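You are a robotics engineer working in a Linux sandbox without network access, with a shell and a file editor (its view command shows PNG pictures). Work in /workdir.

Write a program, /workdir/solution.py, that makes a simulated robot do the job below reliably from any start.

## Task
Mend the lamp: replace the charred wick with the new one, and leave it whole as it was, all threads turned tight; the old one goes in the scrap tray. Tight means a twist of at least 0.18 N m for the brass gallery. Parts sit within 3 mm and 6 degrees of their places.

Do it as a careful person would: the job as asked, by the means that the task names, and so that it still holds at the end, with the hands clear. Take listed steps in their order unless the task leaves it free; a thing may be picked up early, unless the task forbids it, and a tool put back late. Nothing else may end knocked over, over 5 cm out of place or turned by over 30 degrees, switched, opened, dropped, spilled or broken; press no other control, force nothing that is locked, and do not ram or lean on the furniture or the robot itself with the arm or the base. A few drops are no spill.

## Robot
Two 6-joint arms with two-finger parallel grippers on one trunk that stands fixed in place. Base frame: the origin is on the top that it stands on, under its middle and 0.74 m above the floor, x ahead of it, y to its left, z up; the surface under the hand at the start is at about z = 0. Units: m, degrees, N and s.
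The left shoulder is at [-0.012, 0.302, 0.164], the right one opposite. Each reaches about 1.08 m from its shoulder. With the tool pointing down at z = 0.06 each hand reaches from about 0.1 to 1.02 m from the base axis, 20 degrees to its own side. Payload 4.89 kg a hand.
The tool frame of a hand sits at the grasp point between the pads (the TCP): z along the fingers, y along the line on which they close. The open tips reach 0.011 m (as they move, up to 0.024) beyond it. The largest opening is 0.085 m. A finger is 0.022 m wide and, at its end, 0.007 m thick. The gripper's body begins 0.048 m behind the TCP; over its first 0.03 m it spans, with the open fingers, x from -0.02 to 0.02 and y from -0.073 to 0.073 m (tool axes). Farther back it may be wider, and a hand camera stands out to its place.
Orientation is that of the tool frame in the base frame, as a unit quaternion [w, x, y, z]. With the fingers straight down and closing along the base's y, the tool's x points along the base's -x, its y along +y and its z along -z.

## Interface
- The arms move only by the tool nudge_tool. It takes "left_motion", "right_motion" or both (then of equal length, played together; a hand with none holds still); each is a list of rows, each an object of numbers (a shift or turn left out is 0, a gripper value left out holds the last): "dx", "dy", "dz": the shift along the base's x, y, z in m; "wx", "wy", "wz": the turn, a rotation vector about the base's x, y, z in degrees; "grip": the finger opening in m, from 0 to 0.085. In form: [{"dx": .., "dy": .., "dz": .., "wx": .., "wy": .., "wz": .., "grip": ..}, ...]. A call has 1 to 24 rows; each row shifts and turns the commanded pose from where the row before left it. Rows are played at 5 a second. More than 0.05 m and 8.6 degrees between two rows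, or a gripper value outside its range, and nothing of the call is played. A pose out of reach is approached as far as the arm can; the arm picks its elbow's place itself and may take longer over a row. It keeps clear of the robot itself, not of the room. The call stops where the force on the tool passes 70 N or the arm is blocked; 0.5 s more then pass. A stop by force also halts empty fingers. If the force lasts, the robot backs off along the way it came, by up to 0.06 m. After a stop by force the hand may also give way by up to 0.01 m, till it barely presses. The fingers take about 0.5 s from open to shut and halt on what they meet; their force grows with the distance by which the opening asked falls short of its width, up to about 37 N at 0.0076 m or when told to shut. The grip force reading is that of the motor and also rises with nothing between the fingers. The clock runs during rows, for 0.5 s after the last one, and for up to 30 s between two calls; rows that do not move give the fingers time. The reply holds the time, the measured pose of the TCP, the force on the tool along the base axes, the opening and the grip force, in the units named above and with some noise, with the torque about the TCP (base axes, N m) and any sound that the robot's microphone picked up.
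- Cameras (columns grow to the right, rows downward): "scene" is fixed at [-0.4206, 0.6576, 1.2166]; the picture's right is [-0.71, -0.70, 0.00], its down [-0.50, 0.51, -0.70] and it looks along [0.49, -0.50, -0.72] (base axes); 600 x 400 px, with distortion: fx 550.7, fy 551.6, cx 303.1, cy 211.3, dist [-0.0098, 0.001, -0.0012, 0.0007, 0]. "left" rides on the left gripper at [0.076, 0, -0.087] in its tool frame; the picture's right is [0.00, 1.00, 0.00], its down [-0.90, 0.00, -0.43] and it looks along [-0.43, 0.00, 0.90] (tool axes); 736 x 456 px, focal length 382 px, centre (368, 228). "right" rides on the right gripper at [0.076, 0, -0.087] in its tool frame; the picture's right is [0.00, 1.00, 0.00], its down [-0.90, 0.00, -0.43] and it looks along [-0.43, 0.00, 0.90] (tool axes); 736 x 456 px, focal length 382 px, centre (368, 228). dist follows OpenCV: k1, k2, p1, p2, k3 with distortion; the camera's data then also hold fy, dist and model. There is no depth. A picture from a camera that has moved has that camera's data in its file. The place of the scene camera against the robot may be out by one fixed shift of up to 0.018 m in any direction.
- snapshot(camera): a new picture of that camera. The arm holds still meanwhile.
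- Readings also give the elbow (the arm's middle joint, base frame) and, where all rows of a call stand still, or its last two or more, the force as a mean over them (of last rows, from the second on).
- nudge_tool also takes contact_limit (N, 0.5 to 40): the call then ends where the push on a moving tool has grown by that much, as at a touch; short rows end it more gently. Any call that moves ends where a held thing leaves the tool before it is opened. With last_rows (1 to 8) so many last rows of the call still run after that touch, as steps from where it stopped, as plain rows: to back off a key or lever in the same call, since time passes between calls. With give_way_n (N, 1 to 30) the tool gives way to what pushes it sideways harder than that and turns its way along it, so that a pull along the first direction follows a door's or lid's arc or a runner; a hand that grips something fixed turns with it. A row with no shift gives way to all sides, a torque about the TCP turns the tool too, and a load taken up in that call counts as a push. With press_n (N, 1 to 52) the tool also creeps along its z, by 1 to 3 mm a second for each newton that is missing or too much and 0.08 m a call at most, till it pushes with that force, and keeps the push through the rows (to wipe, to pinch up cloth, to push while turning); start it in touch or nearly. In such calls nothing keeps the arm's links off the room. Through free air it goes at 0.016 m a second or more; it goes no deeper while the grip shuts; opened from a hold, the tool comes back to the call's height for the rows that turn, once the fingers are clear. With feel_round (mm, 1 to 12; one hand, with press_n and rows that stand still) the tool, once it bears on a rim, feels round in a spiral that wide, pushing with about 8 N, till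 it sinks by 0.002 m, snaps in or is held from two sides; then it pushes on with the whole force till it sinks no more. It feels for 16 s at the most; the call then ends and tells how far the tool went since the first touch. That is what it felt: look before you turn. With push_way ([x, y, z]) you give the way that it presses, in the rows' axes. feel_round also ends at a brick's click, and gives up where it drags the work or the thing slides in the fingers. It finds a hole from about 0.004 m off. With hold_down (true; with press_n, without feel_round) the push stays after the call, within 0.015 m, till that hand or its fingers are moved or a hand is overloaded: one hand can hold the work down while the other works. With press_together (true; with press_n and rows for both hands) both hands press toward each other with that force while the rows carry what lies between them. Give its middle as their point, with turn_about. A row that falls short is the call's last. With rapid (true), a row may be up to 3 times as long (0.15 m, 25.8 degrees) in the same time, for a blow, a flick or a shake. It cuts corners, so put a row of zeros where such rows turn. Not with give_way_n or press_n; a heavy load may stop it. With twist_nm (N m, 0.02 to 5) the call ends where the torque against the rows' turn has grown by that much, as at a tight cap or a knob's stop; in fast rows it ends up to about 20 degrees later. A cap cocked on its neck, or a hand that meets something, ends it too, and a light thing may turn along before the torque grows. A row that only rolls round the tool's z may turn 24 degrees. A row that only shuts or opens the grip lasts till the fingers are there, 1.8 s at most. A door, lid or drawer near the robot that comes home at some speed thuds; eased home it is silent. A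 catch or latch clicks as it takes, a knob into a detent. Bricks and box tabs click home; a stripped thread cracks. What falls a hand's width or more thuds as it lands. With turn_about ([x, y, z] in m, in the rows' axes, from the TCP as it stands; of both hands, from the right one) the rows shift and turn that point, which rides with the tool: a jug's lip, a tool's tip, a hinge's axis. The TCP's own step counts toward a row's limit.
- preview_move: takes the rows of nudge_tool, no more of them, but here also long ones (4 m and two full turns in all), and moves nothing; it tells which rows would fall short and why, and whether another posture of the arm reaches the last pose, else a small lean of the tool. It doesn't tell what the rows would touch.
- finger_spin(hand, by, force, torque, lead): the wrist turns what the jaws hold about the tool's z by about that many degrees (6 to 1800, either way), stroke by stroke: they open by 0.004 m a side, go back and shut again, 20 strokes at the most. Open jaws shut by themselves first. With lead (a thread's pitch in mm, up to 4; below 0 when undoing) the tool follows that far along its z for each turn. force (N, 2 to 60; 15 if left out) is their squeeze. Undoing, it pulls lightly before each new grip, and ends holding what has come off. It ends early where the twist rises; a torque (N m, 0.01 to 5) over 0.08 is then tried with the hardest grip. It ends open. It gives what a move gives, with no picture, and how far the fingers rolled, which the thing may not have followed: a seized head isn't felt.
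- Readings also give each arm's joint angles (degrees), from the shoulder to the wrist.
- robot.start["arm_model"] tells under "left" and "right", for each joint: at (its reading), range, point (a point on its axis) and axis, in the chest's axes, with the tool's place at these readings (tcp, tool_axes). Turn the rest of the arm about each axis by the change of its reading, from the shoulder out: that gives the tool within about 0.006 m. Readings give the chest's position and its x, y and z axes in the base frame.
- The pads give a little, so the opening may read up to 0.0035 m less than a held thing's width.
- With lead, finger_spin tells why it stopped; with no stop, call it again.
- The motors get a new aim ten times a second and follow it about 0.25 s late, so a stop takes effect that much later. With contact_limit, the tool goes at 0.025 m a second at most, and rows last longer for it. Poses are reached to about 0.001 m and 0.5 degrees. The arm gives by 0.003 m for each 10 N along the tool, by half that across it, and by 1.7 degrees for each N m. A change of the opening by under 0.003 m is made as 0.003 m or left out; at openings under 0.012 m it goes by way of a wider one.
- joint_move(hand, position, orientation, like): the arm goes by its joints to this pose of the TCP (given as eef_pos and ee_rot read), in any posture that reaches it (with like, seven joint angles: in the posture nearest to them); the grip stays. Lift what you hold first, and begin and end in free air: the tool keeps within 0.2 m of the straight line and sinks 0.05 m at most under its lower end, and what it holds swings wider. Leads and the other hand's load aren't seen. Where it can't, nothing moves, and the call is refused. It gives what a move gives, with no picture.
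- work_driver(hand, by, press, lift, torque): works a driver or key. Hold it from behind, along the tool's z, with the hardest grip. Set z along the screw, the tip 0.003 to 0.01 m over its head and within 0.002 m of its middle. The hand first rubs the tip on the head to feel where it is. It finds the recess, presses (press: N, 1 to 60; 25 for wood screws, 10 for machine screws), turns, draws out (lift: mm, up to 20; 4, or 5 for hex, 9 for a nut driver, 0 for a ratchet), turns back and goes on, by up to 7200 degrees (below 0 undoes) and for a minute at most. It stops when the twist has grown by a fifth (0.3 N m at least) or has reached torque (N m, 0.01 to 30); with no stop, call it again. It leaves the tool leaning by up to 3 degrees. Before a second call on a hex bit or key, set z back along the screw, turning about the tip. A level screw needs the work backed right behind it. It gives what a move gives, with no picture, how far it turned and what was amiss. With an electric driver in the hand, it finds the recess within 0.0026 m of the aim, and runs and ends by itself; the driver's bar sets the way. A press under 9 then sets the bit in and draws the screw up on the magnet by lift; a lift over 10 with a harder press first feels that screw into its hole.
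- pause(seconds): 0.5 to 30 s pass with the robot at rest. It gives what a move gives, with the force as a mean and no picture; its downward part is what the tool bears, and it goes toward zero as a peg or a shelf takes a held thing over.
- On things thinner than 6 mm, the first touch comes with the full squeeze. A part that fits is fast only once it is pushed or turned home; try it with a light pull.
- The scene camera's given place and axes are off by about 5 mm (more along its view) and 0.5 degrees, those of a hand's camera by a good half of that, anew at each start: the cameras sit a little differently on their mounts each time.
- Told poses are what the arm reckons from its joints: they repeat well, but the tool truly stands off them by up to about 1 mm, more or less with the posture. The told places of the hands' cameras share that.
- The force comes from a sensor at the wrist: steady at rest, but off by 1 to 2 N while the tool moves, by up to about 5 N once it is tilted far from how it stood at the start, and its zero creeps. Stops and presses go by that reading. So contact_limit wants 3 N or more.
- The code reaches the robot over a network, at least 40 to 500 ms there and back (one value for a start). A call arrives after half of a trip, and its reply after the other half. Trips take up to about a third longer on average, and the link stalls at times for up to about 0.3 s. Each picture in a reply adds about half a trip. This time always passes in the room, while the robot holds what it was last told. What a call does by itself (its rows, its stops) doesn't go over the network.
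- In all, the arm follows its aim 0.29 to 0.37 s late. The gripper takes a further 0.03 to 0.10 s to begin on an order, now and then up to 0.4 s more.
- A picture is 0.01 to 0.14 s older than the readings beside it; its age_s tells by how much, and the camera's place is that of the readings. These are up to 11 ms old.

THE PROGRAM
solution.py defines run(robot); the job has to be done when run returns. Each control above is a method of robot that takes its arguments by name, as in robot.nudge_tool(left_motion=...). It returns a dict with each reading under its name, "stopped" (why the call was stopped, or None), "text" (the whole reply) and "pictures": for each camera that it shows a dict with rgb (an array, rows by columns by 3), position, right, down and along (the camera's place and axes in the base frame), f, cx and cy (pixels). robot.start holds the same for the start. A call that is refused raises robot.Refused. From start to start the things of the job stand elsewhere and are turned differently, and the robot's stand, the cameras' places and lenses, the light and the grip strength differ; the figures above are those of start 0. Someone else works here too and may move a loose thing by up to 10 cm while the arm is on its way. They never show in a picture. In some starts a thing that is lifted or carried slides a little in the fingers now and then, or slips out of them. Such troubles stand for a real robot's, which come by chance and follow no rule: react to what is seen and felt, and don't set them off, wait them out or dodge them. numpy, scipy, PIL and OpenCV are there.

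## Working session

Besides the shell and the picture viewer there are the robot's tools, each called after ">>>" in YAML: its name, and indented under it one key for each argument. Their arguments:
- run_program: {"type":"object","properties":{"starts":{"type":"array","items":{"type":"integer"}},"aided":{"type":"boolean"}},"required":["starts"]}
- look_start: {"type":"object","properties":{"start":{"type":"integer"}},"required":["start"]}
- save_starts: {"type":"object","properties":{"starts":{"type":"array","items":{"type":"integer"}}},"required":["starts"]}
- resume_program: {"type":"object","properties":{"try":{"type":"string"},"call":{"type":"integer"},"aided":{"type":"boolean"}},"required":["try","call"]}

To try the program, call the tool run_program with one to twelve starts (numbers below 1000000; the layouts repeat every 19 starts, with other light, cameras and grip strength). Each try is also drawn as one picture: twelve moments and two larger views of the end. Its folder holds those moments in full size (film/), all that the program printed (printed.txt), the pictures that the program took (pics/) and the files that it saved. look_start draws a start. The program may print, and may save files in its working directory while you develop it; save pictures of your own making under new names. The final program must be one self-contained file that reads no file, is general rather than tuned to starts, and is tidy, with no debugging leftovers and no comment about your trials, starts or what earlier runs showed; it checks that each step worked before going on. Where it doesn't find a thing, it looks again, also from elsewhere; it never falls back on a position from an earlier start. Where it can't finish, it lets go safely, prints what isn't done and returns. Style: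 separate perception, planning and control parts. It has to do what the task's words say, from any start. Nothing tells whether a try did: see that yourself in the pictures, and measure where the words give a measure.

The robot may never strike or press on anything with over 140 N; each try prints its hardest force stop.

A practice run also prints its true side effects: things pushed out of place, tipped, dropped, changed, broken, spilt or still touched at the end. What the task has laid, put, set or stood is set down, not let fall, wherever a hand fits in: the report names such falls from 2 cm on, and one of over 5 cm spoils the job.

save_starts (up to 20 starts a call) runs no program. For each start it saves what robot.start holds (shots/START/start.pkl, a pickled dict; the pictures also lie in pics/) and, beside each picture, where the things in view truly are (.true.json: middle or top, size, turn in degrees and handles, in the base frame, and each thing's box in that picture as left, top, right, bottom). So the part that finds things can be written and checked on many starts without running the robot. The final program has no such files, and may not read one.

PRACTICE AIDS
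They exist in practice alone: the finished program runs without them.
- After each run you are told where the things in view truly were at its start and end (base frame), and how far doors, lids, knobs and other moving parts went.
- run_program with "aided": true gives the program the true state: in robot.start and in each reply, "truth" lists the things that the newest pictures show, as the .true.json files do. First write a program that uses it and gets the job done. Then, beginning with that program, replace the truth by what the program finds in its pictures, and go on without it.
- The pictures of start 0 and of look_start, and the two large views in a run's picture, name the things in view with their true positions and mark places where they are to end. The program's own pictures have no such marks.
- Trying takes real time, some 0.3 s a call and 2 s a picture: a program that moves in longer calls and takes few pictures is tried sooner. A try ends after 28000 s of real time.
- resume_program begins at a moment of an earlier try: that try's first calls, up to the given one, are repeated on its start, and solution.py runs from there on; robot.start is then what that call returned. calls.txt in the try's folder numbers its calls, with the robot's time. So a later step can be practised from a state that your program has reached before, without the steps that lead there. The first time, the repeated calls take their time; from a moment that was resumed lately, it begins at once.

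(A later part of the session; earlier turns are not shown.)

View /workdir/hidden_sheet.png

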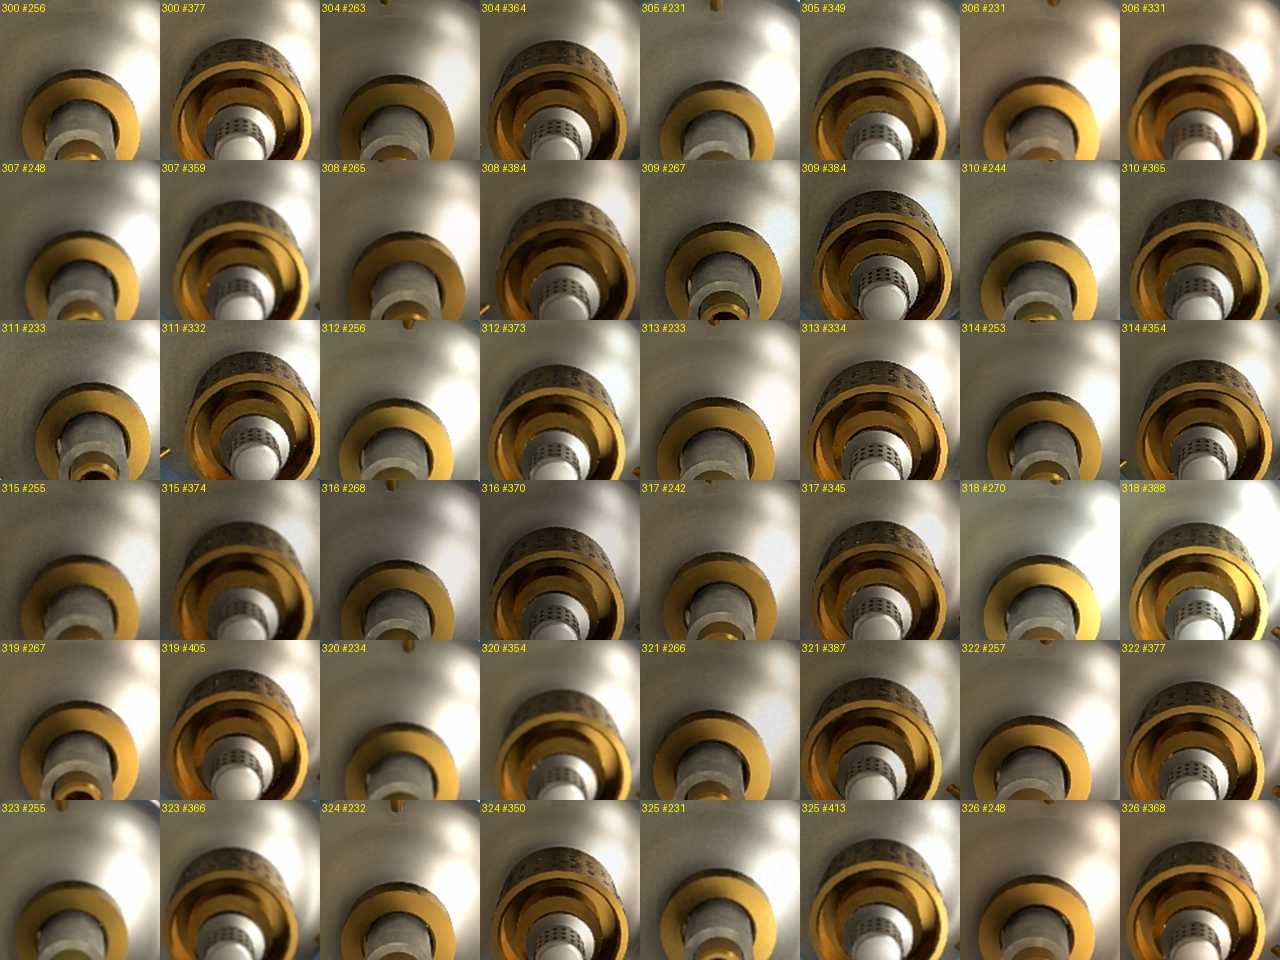

